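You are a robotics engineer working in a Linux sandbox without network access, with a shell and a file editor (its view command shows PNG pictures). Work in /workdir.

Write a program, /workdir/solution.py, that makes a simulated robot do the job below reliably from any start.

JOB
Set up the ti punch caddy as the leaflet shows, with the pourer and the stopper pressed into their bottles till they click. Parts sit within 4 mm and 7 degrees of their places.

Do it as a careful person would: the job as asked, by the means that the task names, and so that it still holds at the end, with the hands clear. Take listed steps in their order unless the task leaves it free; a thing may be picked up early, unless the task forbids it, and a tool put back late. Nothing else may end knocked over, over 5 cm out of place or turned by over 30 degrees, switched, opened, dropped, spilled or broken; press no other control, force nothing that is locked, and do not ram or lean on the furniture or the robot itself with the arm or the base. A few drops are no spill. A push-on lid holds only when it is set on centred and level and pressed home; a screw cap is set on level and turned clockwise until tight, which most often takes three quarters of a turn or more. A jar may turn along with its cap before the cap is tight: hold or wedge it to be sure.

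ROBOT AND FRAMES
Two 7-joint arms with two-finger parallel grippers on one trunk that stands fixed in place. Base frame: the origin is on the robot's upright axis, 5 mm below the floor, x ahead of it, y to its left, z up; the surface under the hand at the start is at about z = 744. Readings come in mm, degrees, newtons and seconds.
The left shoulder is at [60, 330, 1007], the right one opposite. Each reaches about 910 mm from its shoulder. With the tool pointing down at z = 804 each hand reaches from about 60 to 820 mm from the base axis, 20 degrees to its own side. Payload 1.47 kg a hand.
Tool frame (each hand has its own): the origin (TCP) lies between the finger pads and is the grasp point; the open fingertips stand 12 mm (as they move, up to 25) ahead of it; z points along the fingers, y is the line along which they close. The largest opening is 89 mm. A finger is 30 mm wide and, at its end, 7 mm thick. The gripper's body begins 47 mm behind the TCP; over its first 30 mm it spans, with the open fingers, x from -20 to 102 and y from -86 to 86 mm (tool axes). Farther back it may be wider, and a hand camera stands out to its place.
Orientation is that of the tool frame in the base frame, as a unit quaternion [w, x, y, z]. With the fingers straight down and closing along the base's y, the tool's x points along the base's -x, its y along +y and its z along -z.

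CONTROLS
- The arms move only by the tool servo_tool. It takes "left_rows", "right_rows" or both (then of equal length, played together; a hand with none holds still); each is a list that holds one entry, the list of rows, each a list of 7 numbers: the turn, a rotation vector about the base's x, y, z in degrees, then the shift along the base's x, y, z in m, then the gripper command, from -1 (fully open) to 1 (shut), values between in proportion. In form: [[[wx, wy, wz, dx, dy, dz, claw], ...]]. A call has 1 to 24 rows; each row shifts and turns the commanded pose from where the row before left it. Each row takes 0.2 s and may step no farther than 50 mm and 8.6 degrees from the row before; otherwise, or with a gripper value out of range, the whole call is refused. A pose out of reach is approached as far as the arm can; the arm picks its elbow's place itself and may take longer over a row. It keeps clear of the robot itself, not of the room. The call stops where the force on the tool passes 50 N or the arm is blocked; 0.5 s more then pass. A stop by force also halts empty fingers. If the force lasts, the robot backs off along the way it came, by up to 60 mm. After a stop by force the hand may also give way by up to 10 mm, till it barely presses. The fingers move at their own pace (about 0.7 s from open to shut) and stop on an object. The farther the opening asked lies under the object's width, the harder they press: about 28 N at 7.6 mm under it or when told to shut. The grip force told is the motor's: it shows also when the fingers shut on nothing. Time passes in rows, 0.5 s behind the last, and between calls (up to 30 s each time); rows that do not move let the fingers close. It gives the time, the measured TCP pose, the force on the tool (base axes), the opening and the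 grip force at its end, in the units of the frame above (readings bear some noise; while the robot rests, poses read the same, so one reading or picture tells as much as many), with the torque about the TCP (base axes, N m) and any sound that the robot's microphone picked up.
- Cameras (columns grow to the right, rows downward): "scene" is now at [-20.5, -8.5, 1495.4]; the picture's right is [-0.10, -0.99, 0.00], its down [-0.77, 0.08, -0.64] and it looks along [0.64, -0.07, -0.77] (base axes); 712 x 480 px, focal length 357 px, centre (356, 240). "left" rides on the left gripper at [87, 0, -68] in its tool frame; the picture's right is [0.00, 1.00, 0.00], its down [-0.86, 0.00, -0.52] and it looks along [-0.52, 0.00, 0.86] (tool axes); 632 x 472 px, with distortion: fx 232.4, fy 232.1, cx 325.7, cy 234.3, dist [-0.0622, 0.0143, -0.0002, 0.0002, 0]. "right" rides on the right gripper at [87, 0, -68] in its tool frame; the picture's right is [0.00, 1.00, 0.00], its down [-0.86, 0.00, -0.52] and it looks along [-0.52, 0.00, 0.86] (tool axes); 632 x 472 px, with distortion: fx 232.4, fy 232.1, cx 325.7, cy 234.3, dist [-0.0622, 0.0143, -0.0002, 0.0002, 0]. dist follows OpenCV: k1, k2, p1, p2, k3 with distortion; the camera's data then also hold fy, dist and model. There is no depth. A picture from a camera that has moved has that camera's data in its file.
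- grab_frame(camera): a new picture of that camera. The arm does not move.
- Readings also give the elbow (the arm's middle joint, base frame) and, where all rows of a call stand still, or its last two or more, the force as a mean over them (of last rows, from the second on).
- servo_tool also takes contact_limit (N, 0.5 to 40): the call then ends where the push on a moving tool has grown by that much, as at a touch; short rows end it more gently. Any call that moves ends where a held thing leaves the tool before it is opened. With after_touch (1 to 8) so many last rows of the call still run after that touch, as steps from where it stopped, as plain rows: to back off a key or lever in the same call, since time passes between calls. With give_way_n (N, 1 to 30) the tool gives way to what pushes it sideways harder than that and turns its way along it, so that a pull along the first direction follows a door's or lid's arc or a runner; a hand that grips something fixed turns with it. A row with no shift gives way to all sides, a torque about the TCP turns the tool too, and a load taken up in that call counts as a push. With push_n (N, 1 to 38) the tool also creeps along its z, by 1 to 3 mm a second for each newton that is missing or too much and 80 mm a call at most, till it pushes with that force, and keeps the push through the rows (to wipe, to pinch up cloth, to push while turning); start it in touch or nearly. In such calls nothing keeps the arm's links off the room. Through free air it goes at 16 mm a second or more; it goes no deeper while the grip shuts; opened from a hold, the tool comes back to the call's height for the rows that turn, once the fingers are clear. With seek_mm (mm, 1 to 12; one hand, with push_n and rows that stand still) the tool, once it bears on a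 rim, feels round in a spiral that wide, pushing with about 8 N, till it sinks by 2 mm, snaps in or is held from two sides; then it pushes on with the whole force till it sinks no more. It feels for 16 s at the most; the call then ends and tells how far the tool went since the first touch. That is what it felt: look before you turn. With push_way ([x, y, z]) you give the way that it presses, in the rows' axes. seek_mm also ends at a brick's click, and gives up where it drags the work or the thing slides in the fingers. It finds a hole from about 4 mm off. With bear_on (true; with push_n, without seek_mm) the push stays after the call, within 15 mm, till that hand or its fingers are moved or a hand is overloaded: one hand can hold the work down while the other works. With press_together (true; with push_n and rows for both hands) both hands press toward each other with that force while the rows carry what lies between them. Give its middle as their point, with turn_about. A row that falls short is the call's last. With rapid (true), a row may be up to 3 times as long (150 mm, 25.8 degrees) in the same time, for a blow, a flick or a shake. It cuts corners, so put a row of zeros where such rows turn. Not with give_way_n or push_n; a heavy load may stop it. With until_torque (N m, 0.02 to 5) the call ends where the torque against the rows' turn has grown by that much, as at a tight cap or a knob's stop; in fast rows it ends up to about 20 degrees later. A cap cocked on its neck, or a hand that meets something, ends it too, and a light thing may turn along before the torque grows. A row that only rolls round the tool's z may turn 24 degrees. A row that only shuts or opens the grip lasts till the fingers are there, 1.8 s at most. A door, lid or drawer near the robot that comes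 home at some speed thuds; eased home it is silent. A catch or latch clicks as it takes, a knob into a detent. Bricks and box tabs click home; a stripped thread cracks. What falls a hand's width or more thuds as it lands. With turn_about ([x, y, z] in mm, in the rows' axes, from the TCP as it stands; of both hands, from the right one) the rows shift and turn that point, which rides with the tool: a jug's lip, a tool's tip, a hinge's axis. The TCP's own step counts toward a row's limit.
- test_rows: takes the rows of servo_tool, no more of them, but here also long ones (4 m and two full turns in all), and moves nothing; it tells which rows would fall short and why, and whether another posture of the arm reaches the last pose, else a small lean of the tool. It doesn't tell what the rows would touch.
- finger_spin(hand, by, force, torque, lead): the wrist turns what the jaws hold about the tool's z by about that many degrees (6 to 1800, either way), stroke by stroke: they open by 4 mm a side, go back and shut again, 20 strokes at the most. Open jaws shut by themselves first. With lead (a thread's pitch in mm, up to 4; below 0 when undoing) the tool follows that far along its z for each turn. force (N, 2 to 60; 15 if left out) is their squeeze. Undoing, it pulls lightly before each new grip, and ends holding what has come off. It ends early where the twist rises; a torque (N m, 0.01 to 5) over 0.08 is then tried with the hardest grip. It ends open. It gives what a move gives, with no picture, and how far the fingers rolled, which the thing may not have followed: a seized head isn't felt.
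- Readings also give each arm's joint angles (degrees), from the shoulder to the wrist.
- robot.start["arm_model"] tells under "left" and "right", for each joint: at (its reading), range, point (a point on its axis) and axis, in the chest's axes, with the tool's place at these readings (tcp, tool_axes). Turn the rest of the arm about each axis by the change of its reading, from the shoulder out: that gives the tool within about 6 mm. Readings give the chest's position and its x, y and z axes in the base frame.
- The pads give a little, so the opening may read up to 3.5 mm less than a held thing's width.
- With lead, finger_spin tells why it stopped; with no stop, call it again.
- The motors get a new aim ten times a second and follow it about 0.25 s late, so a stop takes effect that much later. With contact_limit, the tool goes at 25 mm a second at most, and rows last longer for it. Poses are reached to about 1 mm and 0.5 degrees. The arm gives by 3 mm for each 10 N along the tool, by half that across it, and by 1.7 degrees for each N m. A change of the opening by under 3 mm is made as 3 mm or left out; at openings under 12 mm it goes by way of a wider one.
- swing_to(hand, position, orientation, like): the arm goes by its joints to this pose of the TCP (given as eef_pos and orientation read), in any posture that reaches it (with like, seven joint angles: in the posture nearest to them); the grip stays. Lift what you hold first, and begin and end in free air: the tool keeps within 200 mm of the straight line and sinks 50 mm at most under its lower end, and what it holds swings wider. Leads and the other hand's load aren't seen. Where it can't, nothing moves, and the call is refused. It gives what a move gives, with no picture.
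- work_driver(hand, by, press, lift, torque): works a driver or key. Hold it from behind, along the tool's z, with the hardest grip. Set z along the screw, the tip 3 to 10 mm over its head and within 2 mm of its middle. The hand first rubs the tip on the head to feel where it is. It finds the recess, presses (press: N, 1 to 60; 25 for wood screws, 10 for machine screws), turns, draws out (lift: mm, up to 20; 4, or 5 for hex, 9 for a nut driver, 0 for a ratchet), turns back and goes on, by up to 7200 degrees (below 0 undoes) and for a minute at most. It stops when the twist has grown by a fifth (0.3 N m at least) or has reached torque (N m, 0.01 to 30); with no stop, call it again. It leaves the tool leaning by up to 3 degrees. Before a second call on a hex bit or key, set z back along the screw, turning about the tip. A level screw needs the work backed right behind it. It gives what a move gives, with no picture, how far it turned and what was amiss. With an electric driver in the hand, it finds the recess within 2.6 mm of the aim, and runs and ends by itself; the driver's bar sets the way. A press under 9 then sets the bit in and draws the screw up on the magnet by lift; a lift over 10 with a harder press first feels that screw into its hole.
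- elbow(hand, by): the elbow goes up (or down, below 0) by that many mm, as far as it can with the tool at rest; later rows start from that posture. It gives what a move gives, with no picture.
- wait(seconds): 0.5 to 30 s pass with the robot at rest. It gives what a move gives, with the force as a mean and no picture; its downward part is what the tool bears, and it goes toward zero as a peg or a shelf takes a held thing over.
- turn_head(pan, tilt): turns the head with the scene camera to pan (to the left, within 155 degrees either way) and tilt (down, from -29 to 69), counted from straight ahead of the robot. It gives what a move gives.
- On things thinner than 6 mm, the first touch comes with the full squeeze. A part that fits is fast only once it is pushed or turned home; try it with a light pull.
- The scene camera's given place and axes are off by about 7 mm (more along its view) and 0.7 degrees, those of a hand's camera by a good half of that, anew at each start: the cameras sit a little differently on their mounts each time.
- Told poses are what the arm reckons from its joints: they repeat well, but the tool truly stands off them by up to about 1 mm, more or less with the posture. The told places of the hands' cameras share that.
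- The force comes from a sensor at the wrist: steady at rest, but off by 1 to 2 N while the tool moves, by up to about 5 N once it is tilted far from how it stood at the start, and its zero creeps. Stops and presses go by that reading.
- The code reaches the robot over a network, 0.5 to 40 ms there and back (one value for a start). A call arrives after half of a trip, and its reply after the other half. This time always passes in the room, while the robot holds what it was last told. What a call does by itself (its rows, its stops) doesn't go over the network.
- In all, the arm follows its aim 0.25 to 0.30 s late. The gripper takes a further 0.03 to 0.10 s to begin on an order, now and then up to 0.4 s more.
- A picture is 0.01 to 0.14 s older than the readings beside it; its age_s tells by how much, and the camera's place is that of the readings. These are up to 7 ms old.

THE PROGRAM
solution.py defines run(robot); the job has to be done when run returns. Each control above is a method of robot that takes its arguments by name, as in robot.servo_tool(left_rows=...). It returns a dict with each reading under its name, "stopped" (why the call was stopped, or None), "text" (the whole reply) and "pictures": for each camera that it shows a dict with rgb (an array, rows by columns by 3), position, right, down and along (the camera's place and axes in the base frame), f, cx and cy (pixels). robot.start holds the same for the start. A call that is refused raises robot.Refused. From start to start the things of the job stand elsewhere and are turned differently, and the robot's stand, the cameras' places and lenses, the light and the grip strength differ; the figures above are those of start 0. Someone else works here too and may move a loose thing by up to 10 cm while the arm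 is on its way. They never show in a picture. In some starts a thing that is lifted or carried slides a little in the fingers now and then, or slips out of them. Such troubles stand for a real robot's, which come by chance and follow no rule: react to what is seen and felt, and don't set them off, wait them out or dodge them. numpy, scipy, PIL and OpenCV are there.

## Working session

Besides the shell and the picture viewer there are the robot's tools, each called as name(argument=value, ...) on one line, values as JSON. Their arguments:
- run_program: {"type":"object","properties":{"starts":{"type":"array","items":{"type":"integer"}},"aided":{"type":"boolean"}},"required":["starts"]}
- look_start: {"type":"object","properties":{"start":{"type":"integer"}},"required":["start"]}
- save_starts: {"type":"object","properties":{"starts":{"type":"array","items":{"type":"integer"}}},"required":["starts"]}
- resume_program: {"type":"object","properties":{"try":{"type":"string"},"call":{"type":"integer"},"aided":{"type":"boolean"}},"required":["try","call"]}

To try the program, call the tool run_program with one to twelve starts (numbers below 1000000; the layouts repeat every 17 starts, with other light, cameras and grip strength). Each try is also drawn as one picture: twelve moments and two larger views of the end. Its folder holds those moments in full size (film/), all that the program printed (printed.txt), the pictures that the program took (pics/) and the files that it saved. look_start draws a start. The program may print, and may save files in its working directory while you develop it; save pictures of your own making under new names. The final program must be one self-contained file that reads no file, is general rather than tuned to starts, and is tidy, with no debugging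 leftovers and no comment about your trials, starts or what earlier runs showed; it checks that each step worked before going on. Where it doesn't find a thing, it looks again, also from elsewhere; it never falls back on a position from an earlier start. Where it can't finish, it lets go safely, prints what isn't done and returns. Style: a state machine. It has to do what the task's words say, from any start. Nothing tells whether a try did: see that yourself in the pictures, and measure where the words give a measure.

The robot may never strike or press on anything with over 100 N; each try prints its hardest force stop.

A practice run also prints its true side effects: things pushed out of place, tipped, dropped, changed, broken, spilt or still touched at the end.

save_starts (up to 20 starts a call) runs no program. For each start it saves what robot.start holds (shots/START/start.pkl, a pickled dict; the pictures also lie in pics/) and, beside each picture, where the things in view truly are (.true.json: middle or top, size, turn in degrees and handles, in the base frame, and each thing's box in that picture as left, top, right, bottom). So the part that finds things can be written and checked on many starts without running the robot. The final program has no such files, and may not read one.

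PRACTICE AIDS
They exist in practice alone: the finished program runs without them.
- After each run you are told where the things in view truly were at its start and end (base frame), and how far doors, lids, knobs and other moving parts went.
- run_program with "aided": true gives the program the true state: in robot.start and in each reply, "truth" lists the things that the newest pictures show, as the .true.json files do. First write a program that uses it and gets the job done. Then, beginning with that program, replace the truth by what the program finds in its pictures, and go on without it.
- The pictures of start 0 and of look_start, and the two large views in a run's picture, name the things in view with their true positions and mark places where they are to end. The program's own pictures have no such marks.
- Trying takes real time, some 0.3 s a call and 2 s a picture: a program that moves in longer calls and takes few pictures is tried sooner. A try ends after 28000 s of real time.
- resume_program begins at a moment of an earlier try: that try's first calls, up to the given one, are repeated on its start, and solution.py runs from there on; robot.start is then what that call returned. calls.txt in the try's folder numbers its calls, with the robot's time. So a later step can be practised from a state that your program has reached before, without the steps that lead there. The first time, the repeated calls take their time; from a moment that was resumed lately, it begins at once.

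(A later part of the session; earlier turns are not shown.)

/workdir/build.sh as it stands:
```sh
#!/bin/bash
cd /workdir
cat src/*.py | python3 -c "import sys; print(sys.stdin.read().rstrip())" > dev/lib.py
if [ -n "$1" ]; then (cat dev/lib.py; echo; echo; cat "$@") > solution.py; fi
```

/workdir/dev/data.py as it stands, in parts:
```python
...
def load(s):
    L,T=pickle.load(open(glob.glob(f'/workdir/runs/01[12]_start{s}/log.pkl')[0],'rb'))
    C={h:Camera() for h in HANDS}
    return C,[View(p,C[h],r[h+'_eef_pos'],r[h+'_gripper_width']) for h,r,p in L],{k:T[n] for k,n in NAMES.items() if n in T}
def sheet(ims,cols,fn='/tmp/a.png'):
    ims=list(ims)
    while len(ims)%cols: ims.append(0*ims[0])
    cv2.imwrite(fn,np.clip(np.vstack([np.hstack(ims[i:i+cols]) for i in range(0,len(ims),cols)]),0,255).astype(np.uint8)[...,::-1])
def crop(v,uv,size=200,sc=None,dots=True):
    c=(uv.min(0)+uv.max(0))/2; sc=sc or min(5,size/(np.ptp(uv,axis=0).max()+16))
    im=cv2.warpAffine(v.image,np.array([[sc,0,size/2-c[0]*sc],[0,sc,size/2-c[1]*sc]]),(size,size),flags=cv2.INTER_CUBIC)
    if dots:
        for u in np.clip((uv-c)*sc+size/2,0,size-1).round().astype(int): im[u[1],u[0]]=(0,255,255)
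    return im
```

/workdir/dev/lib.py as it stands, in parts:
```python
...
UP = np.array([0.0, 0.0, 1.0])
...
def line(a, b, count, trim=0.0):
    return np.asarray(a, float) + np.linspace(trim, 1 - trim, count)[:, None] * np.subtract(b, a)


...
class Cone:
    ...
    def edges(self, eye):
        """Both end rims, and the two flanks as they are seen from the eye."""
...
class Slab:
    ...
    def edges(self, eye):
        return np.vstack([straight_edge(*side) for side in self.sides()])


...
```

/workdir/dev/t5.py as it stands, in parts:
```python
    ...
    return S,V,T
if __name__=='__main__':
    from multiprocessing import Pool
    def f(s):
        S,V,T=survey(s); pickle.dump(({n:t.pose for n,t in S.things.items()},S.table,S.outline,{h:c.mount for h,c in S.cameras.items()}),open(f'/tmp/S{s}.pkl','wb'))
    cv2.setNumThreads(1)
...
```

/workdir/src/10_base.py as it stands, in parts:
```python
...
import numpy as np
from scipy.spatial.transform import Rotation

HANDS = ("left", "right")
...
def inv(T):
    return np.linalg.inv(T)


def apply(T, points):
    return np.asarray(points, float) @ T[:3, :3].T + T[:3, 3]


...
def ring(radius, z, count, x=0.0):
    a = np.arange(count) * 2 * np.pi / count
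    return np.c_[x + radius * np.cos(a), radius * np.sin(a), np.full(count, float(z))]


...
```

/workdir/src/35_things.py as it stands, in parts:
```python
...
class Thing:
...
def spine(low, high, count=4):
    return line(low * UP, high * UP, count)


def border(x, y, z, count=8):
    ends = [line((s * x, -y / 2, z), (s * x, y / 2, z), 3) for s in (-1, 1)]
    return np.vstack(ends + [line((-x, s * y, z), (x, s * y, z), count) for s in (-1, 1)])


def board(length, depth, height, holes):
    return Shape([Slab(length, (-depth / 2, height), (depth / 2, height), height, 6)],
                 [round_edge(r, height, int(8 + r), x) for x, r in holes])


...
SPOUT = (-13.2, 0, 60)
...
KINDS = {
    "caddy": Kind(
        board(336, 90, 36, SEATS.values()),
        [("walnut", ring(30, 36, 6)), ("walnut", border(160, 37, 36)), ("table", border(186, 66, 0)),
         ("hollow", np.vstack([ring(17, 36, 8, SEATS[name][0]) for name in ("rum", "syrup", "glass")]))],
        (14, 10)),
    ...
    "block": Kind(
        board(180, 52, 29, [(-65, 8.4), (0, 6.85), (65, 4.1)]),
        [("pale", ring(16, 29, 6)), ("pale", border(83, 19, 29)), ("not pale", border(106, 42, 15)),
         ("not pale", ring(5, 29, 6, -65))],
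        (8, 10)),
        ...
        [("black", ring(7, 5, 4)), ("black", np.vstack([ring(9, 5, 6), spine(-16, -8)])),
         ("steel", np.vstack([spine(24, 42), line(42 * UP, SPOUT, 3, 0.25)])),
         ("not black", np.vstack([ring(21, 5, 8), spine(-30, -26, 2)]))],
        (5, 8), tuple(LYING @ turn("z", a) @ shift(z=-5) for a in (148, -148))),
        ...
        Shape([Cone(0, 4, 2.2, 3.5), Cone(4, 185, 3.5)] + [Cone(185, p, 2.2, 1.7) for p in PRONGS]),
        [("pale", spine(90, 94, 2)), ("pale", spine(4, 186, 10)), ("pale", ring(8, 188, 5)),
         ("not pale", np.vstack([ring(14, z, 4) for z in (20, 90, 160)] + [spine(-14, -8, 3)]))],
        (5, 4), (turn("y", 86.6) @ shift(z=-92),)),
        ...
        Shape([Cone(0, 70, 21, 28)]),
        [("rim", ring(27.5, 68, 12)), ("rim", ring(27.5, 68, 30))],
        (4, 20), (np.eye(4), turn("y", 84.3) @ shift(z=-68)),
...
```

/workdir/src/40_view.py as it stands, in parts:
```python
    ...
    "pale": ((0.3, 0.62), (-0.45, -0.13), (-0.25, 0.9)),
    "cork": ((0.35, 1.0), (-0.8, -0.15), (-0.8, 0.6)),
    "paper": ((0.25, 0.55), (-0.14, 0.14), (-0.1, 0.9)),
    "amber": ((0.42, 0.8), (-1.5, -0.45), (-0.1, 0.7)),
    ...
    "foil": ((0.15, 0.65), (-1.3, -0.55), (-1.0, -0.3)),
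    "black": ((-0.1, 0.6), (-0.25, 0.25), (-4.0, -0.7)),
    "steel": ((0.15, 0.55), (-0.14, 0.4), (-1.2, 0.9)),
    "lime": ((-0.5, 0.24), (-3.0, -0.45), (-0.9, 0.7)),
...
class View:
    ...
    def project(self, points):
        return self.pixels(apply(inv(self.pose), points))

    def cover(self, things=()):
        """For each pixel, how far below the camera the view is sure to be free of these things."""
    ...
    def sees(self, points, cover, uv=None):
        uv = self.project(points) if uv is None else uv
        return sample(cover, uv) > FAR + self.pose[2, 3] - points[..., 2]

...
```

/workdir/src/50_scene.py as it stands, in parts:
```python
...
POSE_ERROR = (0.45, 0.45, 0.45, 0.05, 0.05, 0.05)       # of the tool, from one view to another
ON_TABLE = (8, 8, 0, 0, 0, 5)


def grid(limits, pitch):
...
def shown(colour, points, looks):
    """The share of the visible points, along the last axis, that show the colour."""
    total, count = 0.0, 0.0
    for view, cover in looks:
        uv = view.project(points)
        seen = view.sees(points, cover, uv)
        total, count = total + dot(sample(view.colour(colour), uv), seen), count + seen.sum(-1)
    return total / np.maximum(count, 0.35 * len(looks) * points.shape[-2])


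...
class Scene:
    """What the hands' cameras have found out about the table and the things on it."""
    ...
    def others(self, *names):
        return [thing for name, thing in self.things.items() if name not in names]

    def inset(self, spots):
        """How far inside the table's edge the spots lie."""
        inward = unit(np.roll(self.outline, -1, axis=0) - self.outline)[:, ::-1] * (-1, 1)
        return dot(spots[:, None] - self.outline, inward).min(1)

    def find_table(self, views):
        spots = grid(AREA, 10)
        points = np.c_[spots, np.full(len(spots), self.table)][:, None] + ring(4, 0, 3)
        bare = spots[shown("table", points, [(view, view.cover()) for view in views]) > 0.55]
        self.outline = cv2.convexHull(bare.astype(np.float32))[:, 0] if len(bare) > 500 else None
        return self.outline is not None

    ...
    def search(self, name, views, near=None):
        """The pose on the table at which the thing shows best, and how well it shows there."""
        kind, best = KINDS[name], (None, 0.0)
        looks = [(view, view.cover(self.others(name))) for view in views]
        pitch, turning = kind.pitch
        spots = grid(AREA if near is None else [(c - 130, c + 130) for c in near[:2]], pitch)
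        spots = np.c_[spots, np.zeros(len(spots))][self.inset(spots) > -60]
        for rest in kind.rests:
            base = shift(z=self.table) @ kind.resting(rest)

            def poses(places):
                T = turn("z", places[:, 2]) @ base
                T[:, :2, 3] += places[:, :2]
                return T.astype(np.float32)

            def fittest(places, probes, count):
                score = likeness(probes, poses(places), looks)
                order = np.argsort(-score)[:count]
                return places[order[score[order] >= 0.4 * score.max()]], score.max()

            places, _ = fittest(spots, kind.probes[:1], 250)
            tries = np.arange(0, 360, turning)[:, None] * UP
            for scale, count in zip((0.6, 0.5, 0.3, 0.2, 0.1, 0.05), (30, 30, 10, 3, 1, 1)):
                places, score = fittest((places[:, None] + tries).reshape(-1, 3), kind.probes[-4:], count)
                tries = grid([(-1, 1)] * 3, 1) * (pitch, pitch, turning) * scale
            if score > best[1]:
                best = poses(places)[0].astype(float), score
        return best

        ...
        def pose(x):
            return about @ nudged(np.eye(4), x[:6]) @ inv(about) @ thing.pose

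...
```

```bash
cd /workdir && python3 - <<'E'
s=open('src/35_things.py').read()
s=s.replace('''        board(180, 52, 29, [(-65, 8.4), (0, 6.85), (65, 4.1)]),
        [("pale", ring(16, 29, 6)), ("pale", border(83, 19, 29)), ("not pale", border(106, 42, 15)),
         ("not pale", ring(5, 29, 6, -65))],''','''        board(180, 52, 29),
        [("pale", ring(16, 29, 6)), ("pale", border(85, 21, 29)), ("not pale", border(106, 42, 15))],''')
s=s.replace('height, holes):','height, holes=()):')
s=s.replace('''("rim", ring(27.5, 68, 30))],''','''("rim", ring(27.5, 68, 30)),
         ("not rim", np.vstack([ring(17, 68, 8), ring(38, 68, 12)])), ("table", ring(14, 50, 6))],''')
open('src/35_things.py','w').write(s)
s=open('src/50_scene.py').read()
s=s.replace('''        spots = np.c_[spots, np.zeros(len(spots))][self.inset(spots) > -60]
''','''        spots = spots[(self.inset(spots) > 20) & (self.room(spots, name) > 9)]
        spots = np.c_[spots, np.zeros(len(spots))]
''')
s=s.replace('''    def find_table(''','''    def room(self, spots, name):
        """How far the spots lie from all things but the named one, as seen from above."""
        clouds = [apply(thing.pose, thing.kind.shape.cloud)[:, :2] for thing in self.others(name)]
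        return cKDTree(np.vstack(clouds + [np.zeros((1, 2))])).query(spots)[0]

    def find_table(''')
open('src/50_scene.py','w').write(s)
s=open('src/10_base.py').read()
s=s.replace('from scipy.spatial.transform','from scipy.spatial import cKDTree\nfrom scipy.spatial.transform')
open('src/10_base.py','w').write(s)
E
./build.sh; cd dev; OMP_NUM_THREADS=1 python3 t5.py; cat > t6.py <<'E'
from data import *
def restore(s):
    C,V,T=load(s); S=Scene(); S.cameras=C
    P,S.table,S.outline,M=pickle.load(open(f'/tmp/S{s}.pkl','rb'))
    S.things={n:Thing(KINDS[n],p) for n,p in P.items()}
    for h in HANDS: C[h].mount=M[h]
    return S,V,T
def overlay(S,v):
    im=v.image.copy()
    for n,t in S.things.items():
        e=(t.kind.look or t.kind.shape).edges(apply(inv(t.pose),v.pose[:3,3])); W=apply(t.pose,e[:,:3])
        for u in v.project(W[v.sees(W,v.cover(S.others(n)))]).round().astype(int): im[u[1],u[0]]=(0,255,255)
    return im
if __name__=='__main__':
    S,V,T=restore(int(sys.argv[1])); sheet([overlay(S,v) for v in V],3)
E
python3 t6.py 1
```

```text
1 5s cadd 75/100 0.1 y-0 | leaf 86/64 69.8 y-0 | bloc 99/94 0.6 y-0 | rum 42/86 0.3 | syru 78/74 1.7 | lime 99/100 1.1 | stop 93/86 1.1 | pour 86/89 1.5 | stic 89/86 0.4 | glas 75/78 1.2
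0 5s cadd 65/100 0.8 y0 | leaf 96/80 1.6 y0 | bloc 95/81 1.0 y-180 | rum 79/82 1.3 | syru 75/74 0.5 | lime 99/97 0.2 | stop 85/87 0.4 | pour 83/81 1.6 | stic 84/92 1.9 | glas 76/74 2.3
2 5s cadd 78/100 0.6 y0 | leaf 94/86 nan | bloc 86/95 1.9 y0 | rum 82/86 1.0 | syru 72/74 0.4 | lime 99/95 1.0 | stop 87/81 0.2 | pour 79/55 15.6 | stic 86/90 1.1 | glas 84/69 0.8
3 5s cadd 69/100 1.7 y-0 | leaf 97/72 4.1 y-1 | bloc 97/93 1.4 y180 | rum 79/76 1.7 | syru 20/26 8.3 | lime 99/90 2.0 | stop 90/80 2.1 | pour 84/84 2.5 | stic 89/80 3.2 | glas 69/63 2.6
4 5s cadd 75/100 0.3 y-0 | leaf 95/94 2.0 y-0 | bloc 98/88 1.3 y-180 | rum 66/72 0.8 | syru 78/72 1.8 | lime 100/98 1.0 | stop 87/86 0.8 | pour 83/85 0.8 | stic 81/91 0.4 | glas 72/65 1.5
5 5s cadd 63/100 1.2 y0 | leaf 95/87 0.9 y-0 | bloc 97/97 0.4 y-0 | rum 77/88 1.3 | syru 69/74 0.8 | lime 100/98 1.2 | stop 89/85 1.3 | pour 83/82 0.6 | stic 89/93 0.5 | glas 82/69 2.7
6 5s cadd 63/100 0.2 y0 | leaf 96/96 2.5 y0 | bloc 97/98 0.4 y180 | rum 71/80 0.2 | syru 22/25 56.1 | lime 99/98 1.2 | stop 94/84 0.4 | pour 78/85 0.9 | stic 87/92 1.5 | glas 81/68 2.3
7 5s cadd 73/100 0.4 y0 | leaf 94/85 2.4 y-0 | bloc 97/95 1.5 y-0 | rum 85/76 1.3 | syru 25/8 437.2 | lime 97/82 0.7 | stop 88/79 0.9 | pour 78/77 1.3 | stic 85/91 1.4 | glas 77/73 1.1
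8 5s cadd 66/100 0.8 y0 | leaf 96/92 2.6 y0 | bloc 97/93 0.2 y0 | rum 79/81 1.5 | syru 19/6 678.1 | lime 99/96 0.4 | stop 91/86 1.4 | pour 82/80 1.9 | stic 86/90 1.3 | glas 72/69 1.3
9 5s cadd 63/100 1.3 y-0 | leaf 94/83 2.0 y1 | bloc 97/97 0.1 y0 | rum 73/86 1.2 | syru 29/7 464.1 | lime 99/100 1.4 | stop 79/87 0.8 | pour 85/79 1.1 | stic 85/90 0.3 | glas 78/69 0.8
10 5s cadd 62/100 1.3 y1 | leaf 96/86 2.1 y0 | bloc 96/93 0.2 y1 | rum 60/81 1.5 | syru 23/13 433.4 | lime 99/93 0.3 | stop 84/88 1.2 | pour 78/89 0.7 | stic 80/66 17.4 | glas 76/66 2.2
11 5s cadd 75/100 1.6 y-0 | leaf 95/93 2.3 y0 | bloc 92/94 1.9 y180 | rum 77/79 0.9 | syru 73/75 1.9 | lime 100/100 2.1 | stop 85/81 2.5 | pour 86/81 1.6 | stic 85/91 1.3 | glas 77/60 1.7
12 5s cadd 69/100 1.1 y-0 | leaf 94/91 2.7 y0 | bloc 84/93 1.0 y-1 | rum 80/81 0.8 | syru 78/75 0.6 | lime 99/99 0.9 | stop 80/88 1.0 | pour 75/78 0.6 | stic 89/92 0.4 | glas 66/61 1.3
13 5s cadd 70/100 0.8 y0 | leaf 93/96 2.3 y-0 | bloc 98/96 1.5 y-180 | rum 71/78 0.9 | syru 34/3 583.1 | lime 94/89 0.5 | stop 86/88 0.7 | pour 76/80 0.7 | stic 88/88 1.3 | glas 76/69 0.4
14 5s cadd 66/100 0.2 y-0 | leaf 96/83 1.3 y0 | bloc 98/92 0.5 y179 | rum 73/80 1.0 | syru 51/69 1.1 | lime 98/87 1.0 | stop 94/81 0.9 | pour 81/83 1.0 | stic 92/87 1.0 | glas 70/64 1.4
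15 5s cadd 76/100 1.0 y-0 | leaf 96/94 3.5 y-0 | bloc 96/92 1.6 y0 | rum 70/78 1.2 | syru 62/65 0.8 | lime 99/93 1.9 | stop 96/83 1.4 | pour 77/76 2.8 | stic 88/87 0.7 | glas 77/63 1.9
16 5s cadd 71/100 1.0 y-0 | leaf 92/80 1.3 y-0 | bloc 95/83 3.3 y0 | rum 77/80 1.2 | syru 24/30 34.6 | lime 97/93 1.1 | stop 84/82 1.8 | pour 42/38 21.0 | stic 90/88 1.9 | glas 80/58 0.8
33 5s cadd 67/100 1.2 y-0 | leaf 93/73 1.2 y0 | bloc 96/79 1.5 y0 | rum 76/79 0.6 | syru 22/21 31.4 | lime 98/93 1.1 | stop 87/86 1.7 | pour 70/76 1.1 | stic 90/89 0.4 | glas 82/65 0.9
```

View /tmp/a.png

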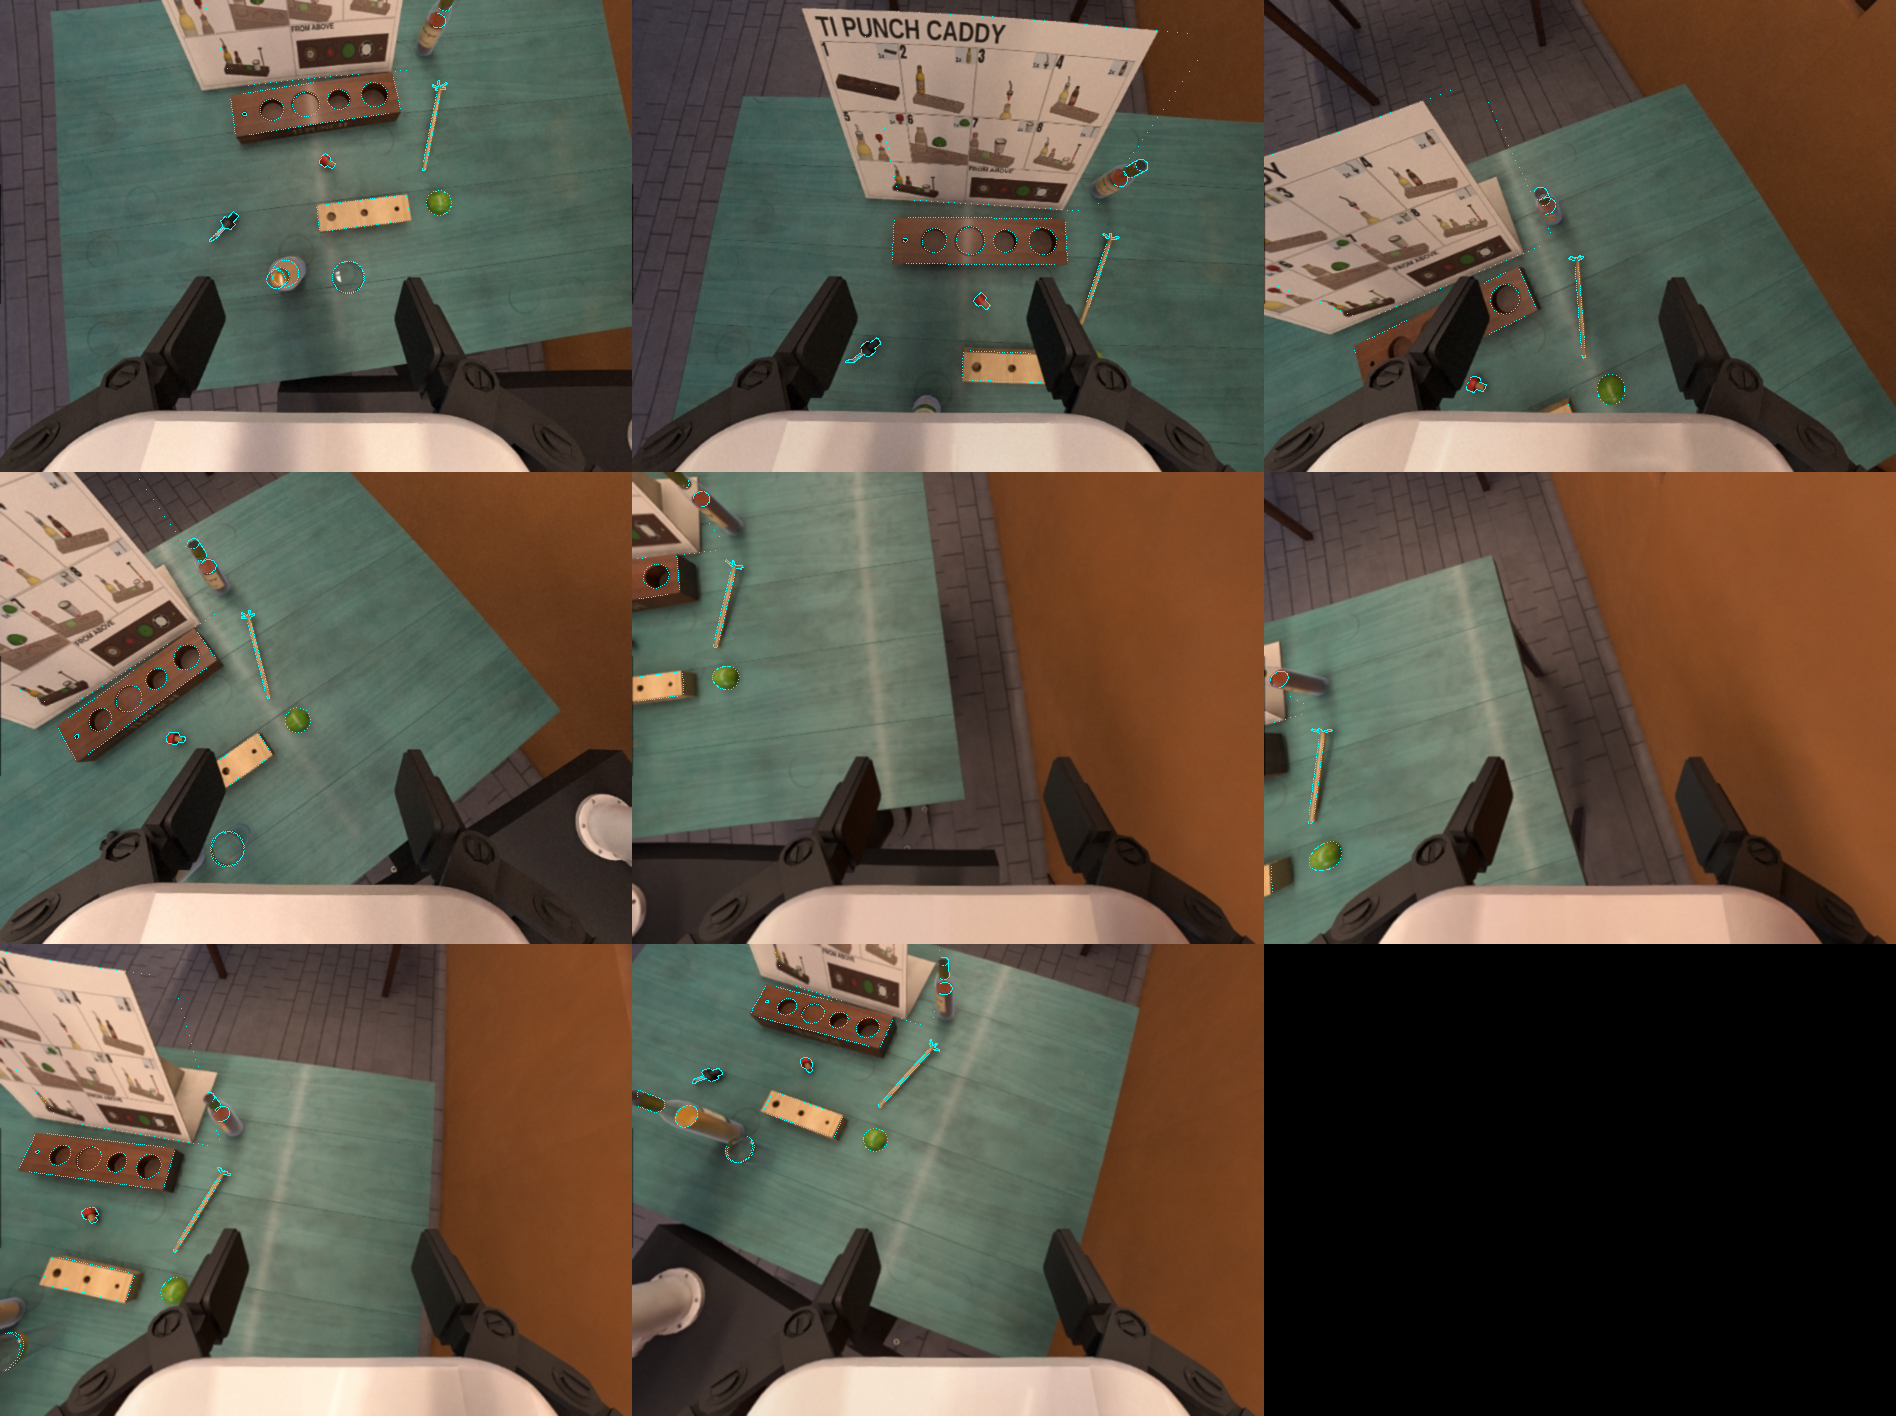

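```bash
cd /workdir && python3 - <<'E'
s=open('src/50_scene.py').read()
s=s.replace('''kind.probes[:1], 250)''','''kind.probes[:1], 100 * turning)''')
s=s.replace('''zip((0.6, 0.5, 0.3, 0.2, 0.1, 0.05), (30, 30, 10, 3, 1, 1))''','''zip((1, 0.6, 0.4, 0.2, 0.1, 0.05), (30, 30, 10, 3, 1, 1))''')
s=s.replace('kind.probes[-4:]','kind.probes')
open('src/50_scene.py','w').write(s)
E
./build.sh; cd dev; OMP_NUM_THREADS=1 python3 t5.py | cut -d'|' -f1,2,5,8,9; cat > t7.py <<'E'
from t6 import *
ims=[]
for a in sys.argv[1:]:
    s,n=a.split(':'); S,V,T=restore(int(s)); t=S.things[n]
    for v in V:
        e=(t.kind.look or t.kind.shape).edges(apply(inv(t.pose),v.pose[:3,3])); ims.append(crop(v,v.project(apply(t.pose,e[:,:3]))))
sheet(ims,8)
E
python3 t7.py 2:pourer 10:stick 16:pourer 1:rum
```

```text
1 5s cadd 75/100 0.1 y-0 | leaf 86/64 69.8 y-0 | syru 78/74 1.6 | pour 86/89 1.5 | stic 89/86 0.4 
0 6s cadd 65/100 0.8 y0 | leaf 96/80 1.6 y0 | syru 75/74 0.5 | pour 83/81 1.6 | stic 84/92 1.9 
2 5s cadd 78/100 0.6 y0 | leaf 92/86 nan | syru 72/74 0.4 | pour 79/55 15.6 | stic 86/90 1.1 
3 5s cadd 69/100 1.7 y-0 | leaf 97/72 4.1 y-1 | syru 52/74 1.7 | pour 84/84 2.5 | stic 89/80 3.2 
4 5s cadd 75/100 0.3 y-0 | leaf 95/94 2.0 y-0 | syru 78/73 1.8 | pour 83/85 0.8 | stic 81/91 0.4 
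5 5s cadd 63/100 1.2 y0 | leaf 95/87 0.9 y-0 | syru 69/75 0.8 | pour 83/82 0.6 | stic 89/93 0.5 
6 5s cadd 63/100 0.2 y0 | leaf 96/96 2.5 y0 | syru 57/73 0.5 | pour 78/86 0.9 | stic 87/92 1.5 
7 5s cadd 73/100 0.4 y0 | leaf 94/85 2.4 y-0 | syru 61/76 1.7 | pour 78/78 1.3 | stic 85/91 1.4 
8 5s cadd 66/100 0.8 y0 | leaf 96/92 2.6 y0 | syru 58/70 1.4 | pour 82/80 1.9 | stic 86/90 1.3 
9 5s cadd 63/100 1.3 y-0 | leaf 94/83 2.0 y1 | syru 59/72 0.4 | pour 85/79 1.1 | stic 84/90 0.3 
10 5s cadd 62/100 1.3 y1 | leaf 96/86 2.1 y0 | syru 67/65 1.0 | pour 77/88 0.7 | stic 80/68 15.6 
11 5s cadd 75/100 1.6 y-0 | leaf 95/93 2.3 y0 | syru 73/75 1.9 | pour 86/81 1.6 | stic 85/91 1.3 
12 5s cadd 69/100 1.1 y-0 | leaf 94/91 2.7 y0 | syru 78/75 0.6 | pour 75/78 0.6 | stic 89/92 0.4 
13 5s cadd 70/100 0.8 y0 | leaf 93/96 2.3 y-0 | syru 60/74 0.5 | pour 76/80 0.7 | stic 88/88 1.3 
15 5s cadd 76/100 1.0 y-0 | leaf 96/95 3.5 y-0 | syru 62/63 0.6 | pour 77/76 2.8 | stic 88/87 0.7 
14 5s cadd 66/100 0.2 y-0 | leaf 95/83 1.2 y0 | syru 51/69 1.1 | pour 81/83 1.0 | stic 92/87 1.1 
16 5s cadd 71/100 1.0 y-0 | leaf 92/80 1.3 y-0 | syru 68/67 0.6 | pour 74/83 0.8 | stic 90/88 1.9 
33 5s cadd 67/100 1.2 y-0 | leaf 93/73 1.2 y0 | syru 69/71 1.3 | pour 74/82 1.1 | stic 90/89 0.4 
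```

View /tmp/a.png

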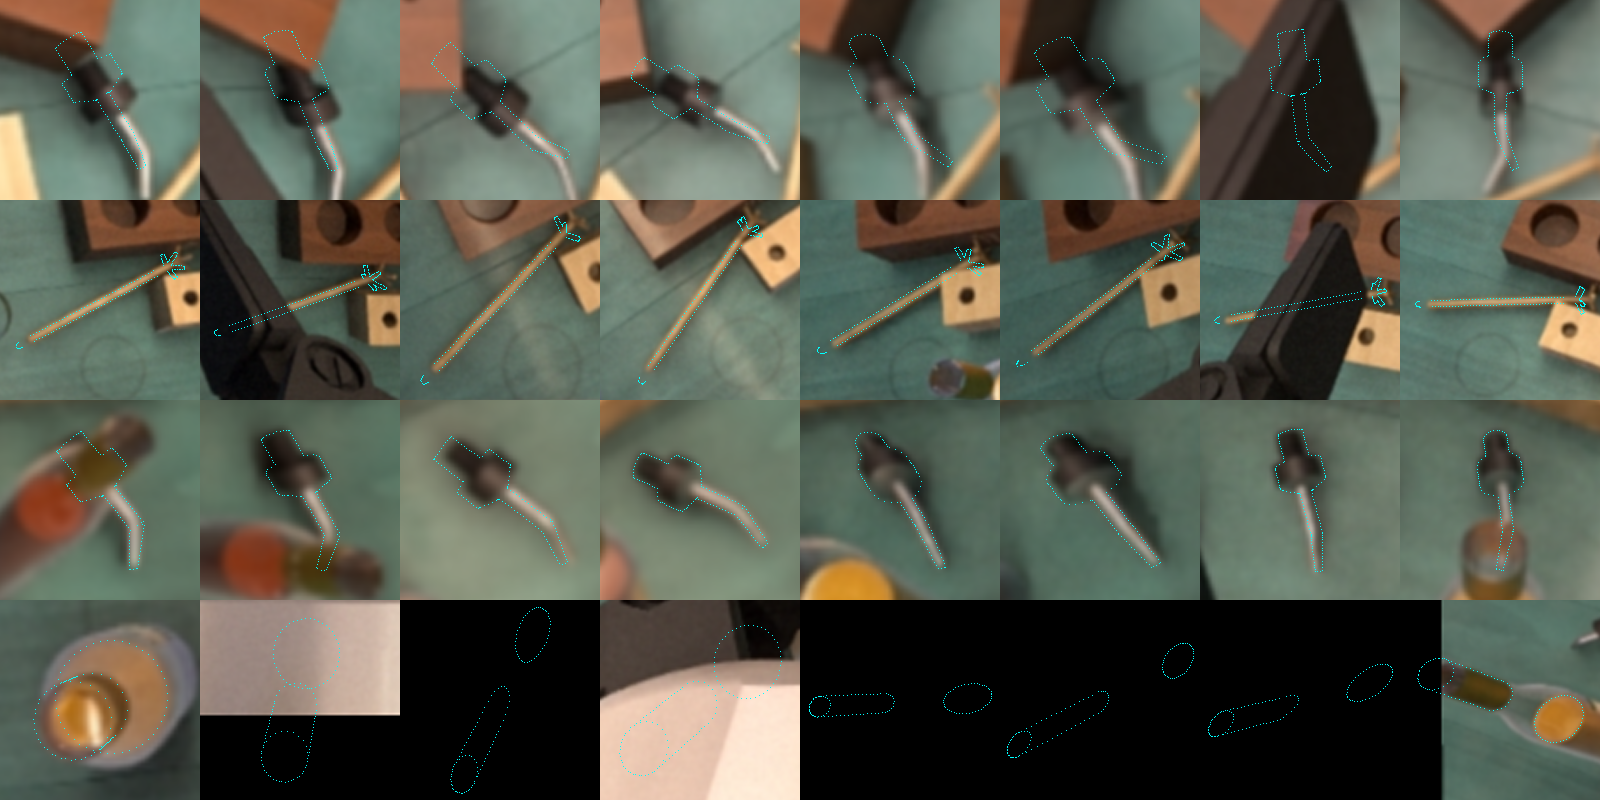

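```bash
cd /workdir && python3 - <<'E'
s=open('src/50_scene.py').read()
s=s.replace('''    return total / np.maximum(count, 0.35 * len(looks) * points.shape[-2])
''','''    lacking = np.maximum(0.3 * len(looks) * points.shape[-2] - count, 0)
    return (total + UNSEEN * lacking) / (count + lacking)
''')
s=s.replace('''ON_TABLE = (8, 8, 0, 0, 0, 5)
''','''ON_TABLE = (8, 8, 0, 0, 0, 5)
UNSEEN = 0.3                                            # what a hidden point counts for
''')
open('src/50_scene.py','w').write(s)
s=open('src/35_things.py').read()
s=s.replace('''[("pale", spine(90, 94, 2)), ("pale", spine(4, 186, 10)), ("pale", ring(8, 188, 5)),
         ("not pale", np.vstack([ring(14, z, 4) for z in (20, 90, 160)] + [spine(-14, -8, 3)]))],''','''[("pale", spine(90, 94, 2)), ("pale", spine(20, 180, 9)), ("cork", ring(9, 189, 5)),
         ("cork", spine(3, 8, 2)), ("not cork", spine(-9, -5, 2)),
         ("not cork", np.vstack([ring(14, z, 4)[1::2] for z in (10, 60, 110, 160)]))],''')
s=s.replace('''("steel", np.vstack([spine(24, 42), line(42 * UP, SPOUT, 3, 0.25)])),
         ("not black", np.vstack([ring(21, 5, 8), spine(-30, -26, 2)]))],''','''("steel", np.vstack([spine(22, 42), line(42 * UP, SPOUT, 4, 0.15)])),
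         ("not black", np.vstack([ring(21, 5, 8), ring(8, 28, 4), spine(-30, -26, 2)]))],''')
open('src/35_things.py','w').write(s)
s=open('src/40_view.py').read()
s=s.replace('"black": ((-0.1, 0.6), (-0.25, 0.25), (-4.0, -0.7))','"black": ((0.05, 0.65), (-0.3, 0.25), (-4.0, -0.5))')
s=s.replace('(-0.14, 0.4), (-1.2, 0.9))','(-0.14, 0.4), (-0.75, 0.9))')
s=s.replace('(-0.14, 0.14), (-0.1, 0.9))','(-0.16, 0.14), (-0.35, 0.9))').replace('"paper": ((0.25, 0.55)','"paper": ((0.25, 0.62)')
s=s.replace('"cork": ((0.35, 1.0), (-0.8, -0.15), (-0.8, 0.6))','"cork": ((0.33, 1.0), (-0.8, -0.13), (-1.0, 0.9))')
open('src/40_view.py','w').write(s)
E
./build.sh; cd dev; OMP_NUM_THREADS=1 python3 t5.py
```

```text
1 8s cadd 75/100 0.1 y-0 | leaf 95/94 2.0 y-0 | bloc 99/94 0.6 y180 | rum 55/86 0.3 | syru 77/73 2.2 | lime 99/100 1.1 | stop 93/87 1.1 | pour 88/89 1.5 | stic 92/86 0.4 | glas 75/78 1.2
0 8s cadd 65/100 0.8 y0 | leaf 97/82 1.6 y0 | bloc 95/81 1.0 y-180 | rum 79/83 1.3 | syru 75/74 0.5 | lime 99/97 0.2 | stop 85/87 0.4 | pour 87/82 1.2 | stic 94/92 1.9 | glas 75/74 2.3
2 7s cadd 78/100 0.6 y0 | leaf 95/86 nan | bloc 86/95 1.9 y-180 | rum 82/87 1.0 | syru 72/74 0.4 | lime 99/95 1.0 | stop 87/81 0.2 | pour 84/75 2.0 | stic 89/90 1.1 | glas 84/69 0.8
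3 8s cadd 69/100 1.7 y-0 | leaf 97/87 4.0 y-0 | bloc 97/93 1.4 y180 | rum 79/77 1.7 | syru 52/74 1.7 | lime 99/90 2.0 | stop 90/80 2.1 | pour 86/83 2.6 | stic 93/81 3.3 | glas 69/63 2.6
4 8s cadd 75/100 0.3 y-0 | leaf 96/95 2.0 y-0 | bloc 98/88 1.3 y0 | rum 66/72 0.8 | syru 78/73 1.8 | lime 100/98 1.0 | stop 87/85 0.8 | pour 85/85 0.8 | stic 91/91 0.4 | glas 72/65 1.5
5 8s cadd 63/100 1.2 y0 | leaf 96/87 0.9 y-0 | bloc 97/97 0.4 y180 | rum 77/87 1.3 | syru 69/75 0.8 | lime 99/98 1.3 | stop 89/85 1.3 | pour 90/82 0.6 | stic 94/93 0.5 | glas 82/69 2.7
6 8s cadd 63/100 0.2 y0 | leaf 97/96 2.5 y0 | bloc 97/98 0.4 y180 | rum 71/80 0.2 | syru 57/73 0.5 | lime 99/96 0.4 | stop 94/84 0.4 | pour 86/84 0.9 | stic 94/92 1.6 | glas 81/68 2.3
7 8s cadd 73/100 0.4 y0 | leaf 95/87 2.8 y-0 | bloc 97/95 1.5 y-0 | rum 85/76 1.3 | syru 61/76 1.7 | lime 97/82 0.7 | stop 88/79 0.9 | pour 85/79 1.2 | stic 91/91 1.4 | glas 77/74 1.1
8 9s cadd 66/100 0.8 y0 | leaf 97/93 2.6 y0 | bloc 97/93 0.2 y-180 | rum 79/81 1.5 | syru 58/70 1.4 | lime 99/97 0.3 | stop 91/86 1.4 | pour 86/80 1.9 | stic 93/90 1.3 | glas 72/69 1.3
9 9s cadd 63/100 1.3 y-0 | leaf 97/79 2.0 y1 | bloc 97/97 0.1 y0 | rum 78/86 1.2 | syru 59/72 0.4 | lime 99/100 1.3 | stop 79/86 0.7 | pour 86/78 1.1 | stic 90/90 0.3 | glas 78/68 0.7
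10 8s cadd 62/100 1.3 y1 | leaf 97/86 2.1 y0 | bloc 96/93 0.2 y1 | rum 60/81 1.5 | syru 67/65 1.0 | lime 99/93 0.3 | stop 85/88 1.2 | pour 87/88 0.7 | stic 92/80 1.1 | glas 76/66 2.2
11 7s cadd 75/100 1.6 y-0 | leaf 95/93 2.3 y0 | bloc 92/94 1.9 y-0 | rum 77/79 0.9 | syru 73/75 1.9 | lime 100/100 2.1 | stop 85/81 2.5 | pour 90/80 1.7 | stic 93/91 1.3 | glas 77/60 1.7
12 8s cadd 69/100 1.1 y-0 | leaf 94/91 2.7 y0 | bloc 84/93 1.0 y179 | rum 80/81 0.8 | syru 78/75 0.6 | lime 99/99 0.9 | stop 80/88 1.0 | pour 84/78 0.6 | stic 95/91 0.4 | glas 74/63 1.3
13 7s cadd 70/100 0.8 y0 | leaf 92/96 2.3 y-0 | bloc 98/96 1.5 y0 | rum 71/78 0.9 | syru 60/74 0.5 | lime 100/99 0.6 | stop 86/88 0.7 | pour 83/81 0.7 | stic 93/88 1.3 | glas 76/69 0.4
14 8s cadd 66/100 0.2 y-0 | leaf 97/88 1.5 y0 | bloc 98/92 0.5 y-1 | rum 73/81 1.0 | syru 51/69 1.1 | lime 98/87 1.0 | stop 94/80 0.9 | pour 88/82 1.0 | stic 93/88 1.0 | glas 70/64 1.2
15 7s cadd 76/100 1.0 y-0 | leaf 96/95 3.5 y-0 | bloc 96/92 1.6 y-180 | rum 69/79 1.2 | syru 62/63 0.6 | lime 99/93 1.9 | stop 96/83 1.4 | pour 85/76 2.8 | stic 92/87 0.7 | glas 77/63 1.9
16 7s cadd 71/100 1.0 y-0 | leaf 93/79 1.3 y-0 | bloc 95/83 3.3 y0 | rum 77/80 1.1 | syru 68/67 0.6 | lime 97/93 1.1 | stop 84/81 1.8 | pour 84/83 0.8 | stic 93/88 1.9 | glas 80/58 0.8
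33 7s cadd 67/100 1.2 y-0 | leaf 94/73 1.2 y0 | bloc 96/79 1.5 y0 | rum 77/79 0.6 | syru 69/71 1.3 | lime 98/93 1.1 | stop 87/85 1.8 | pour 85/82 1.1 | stic 94/90 0.4 | glas 82/64 0.9
```

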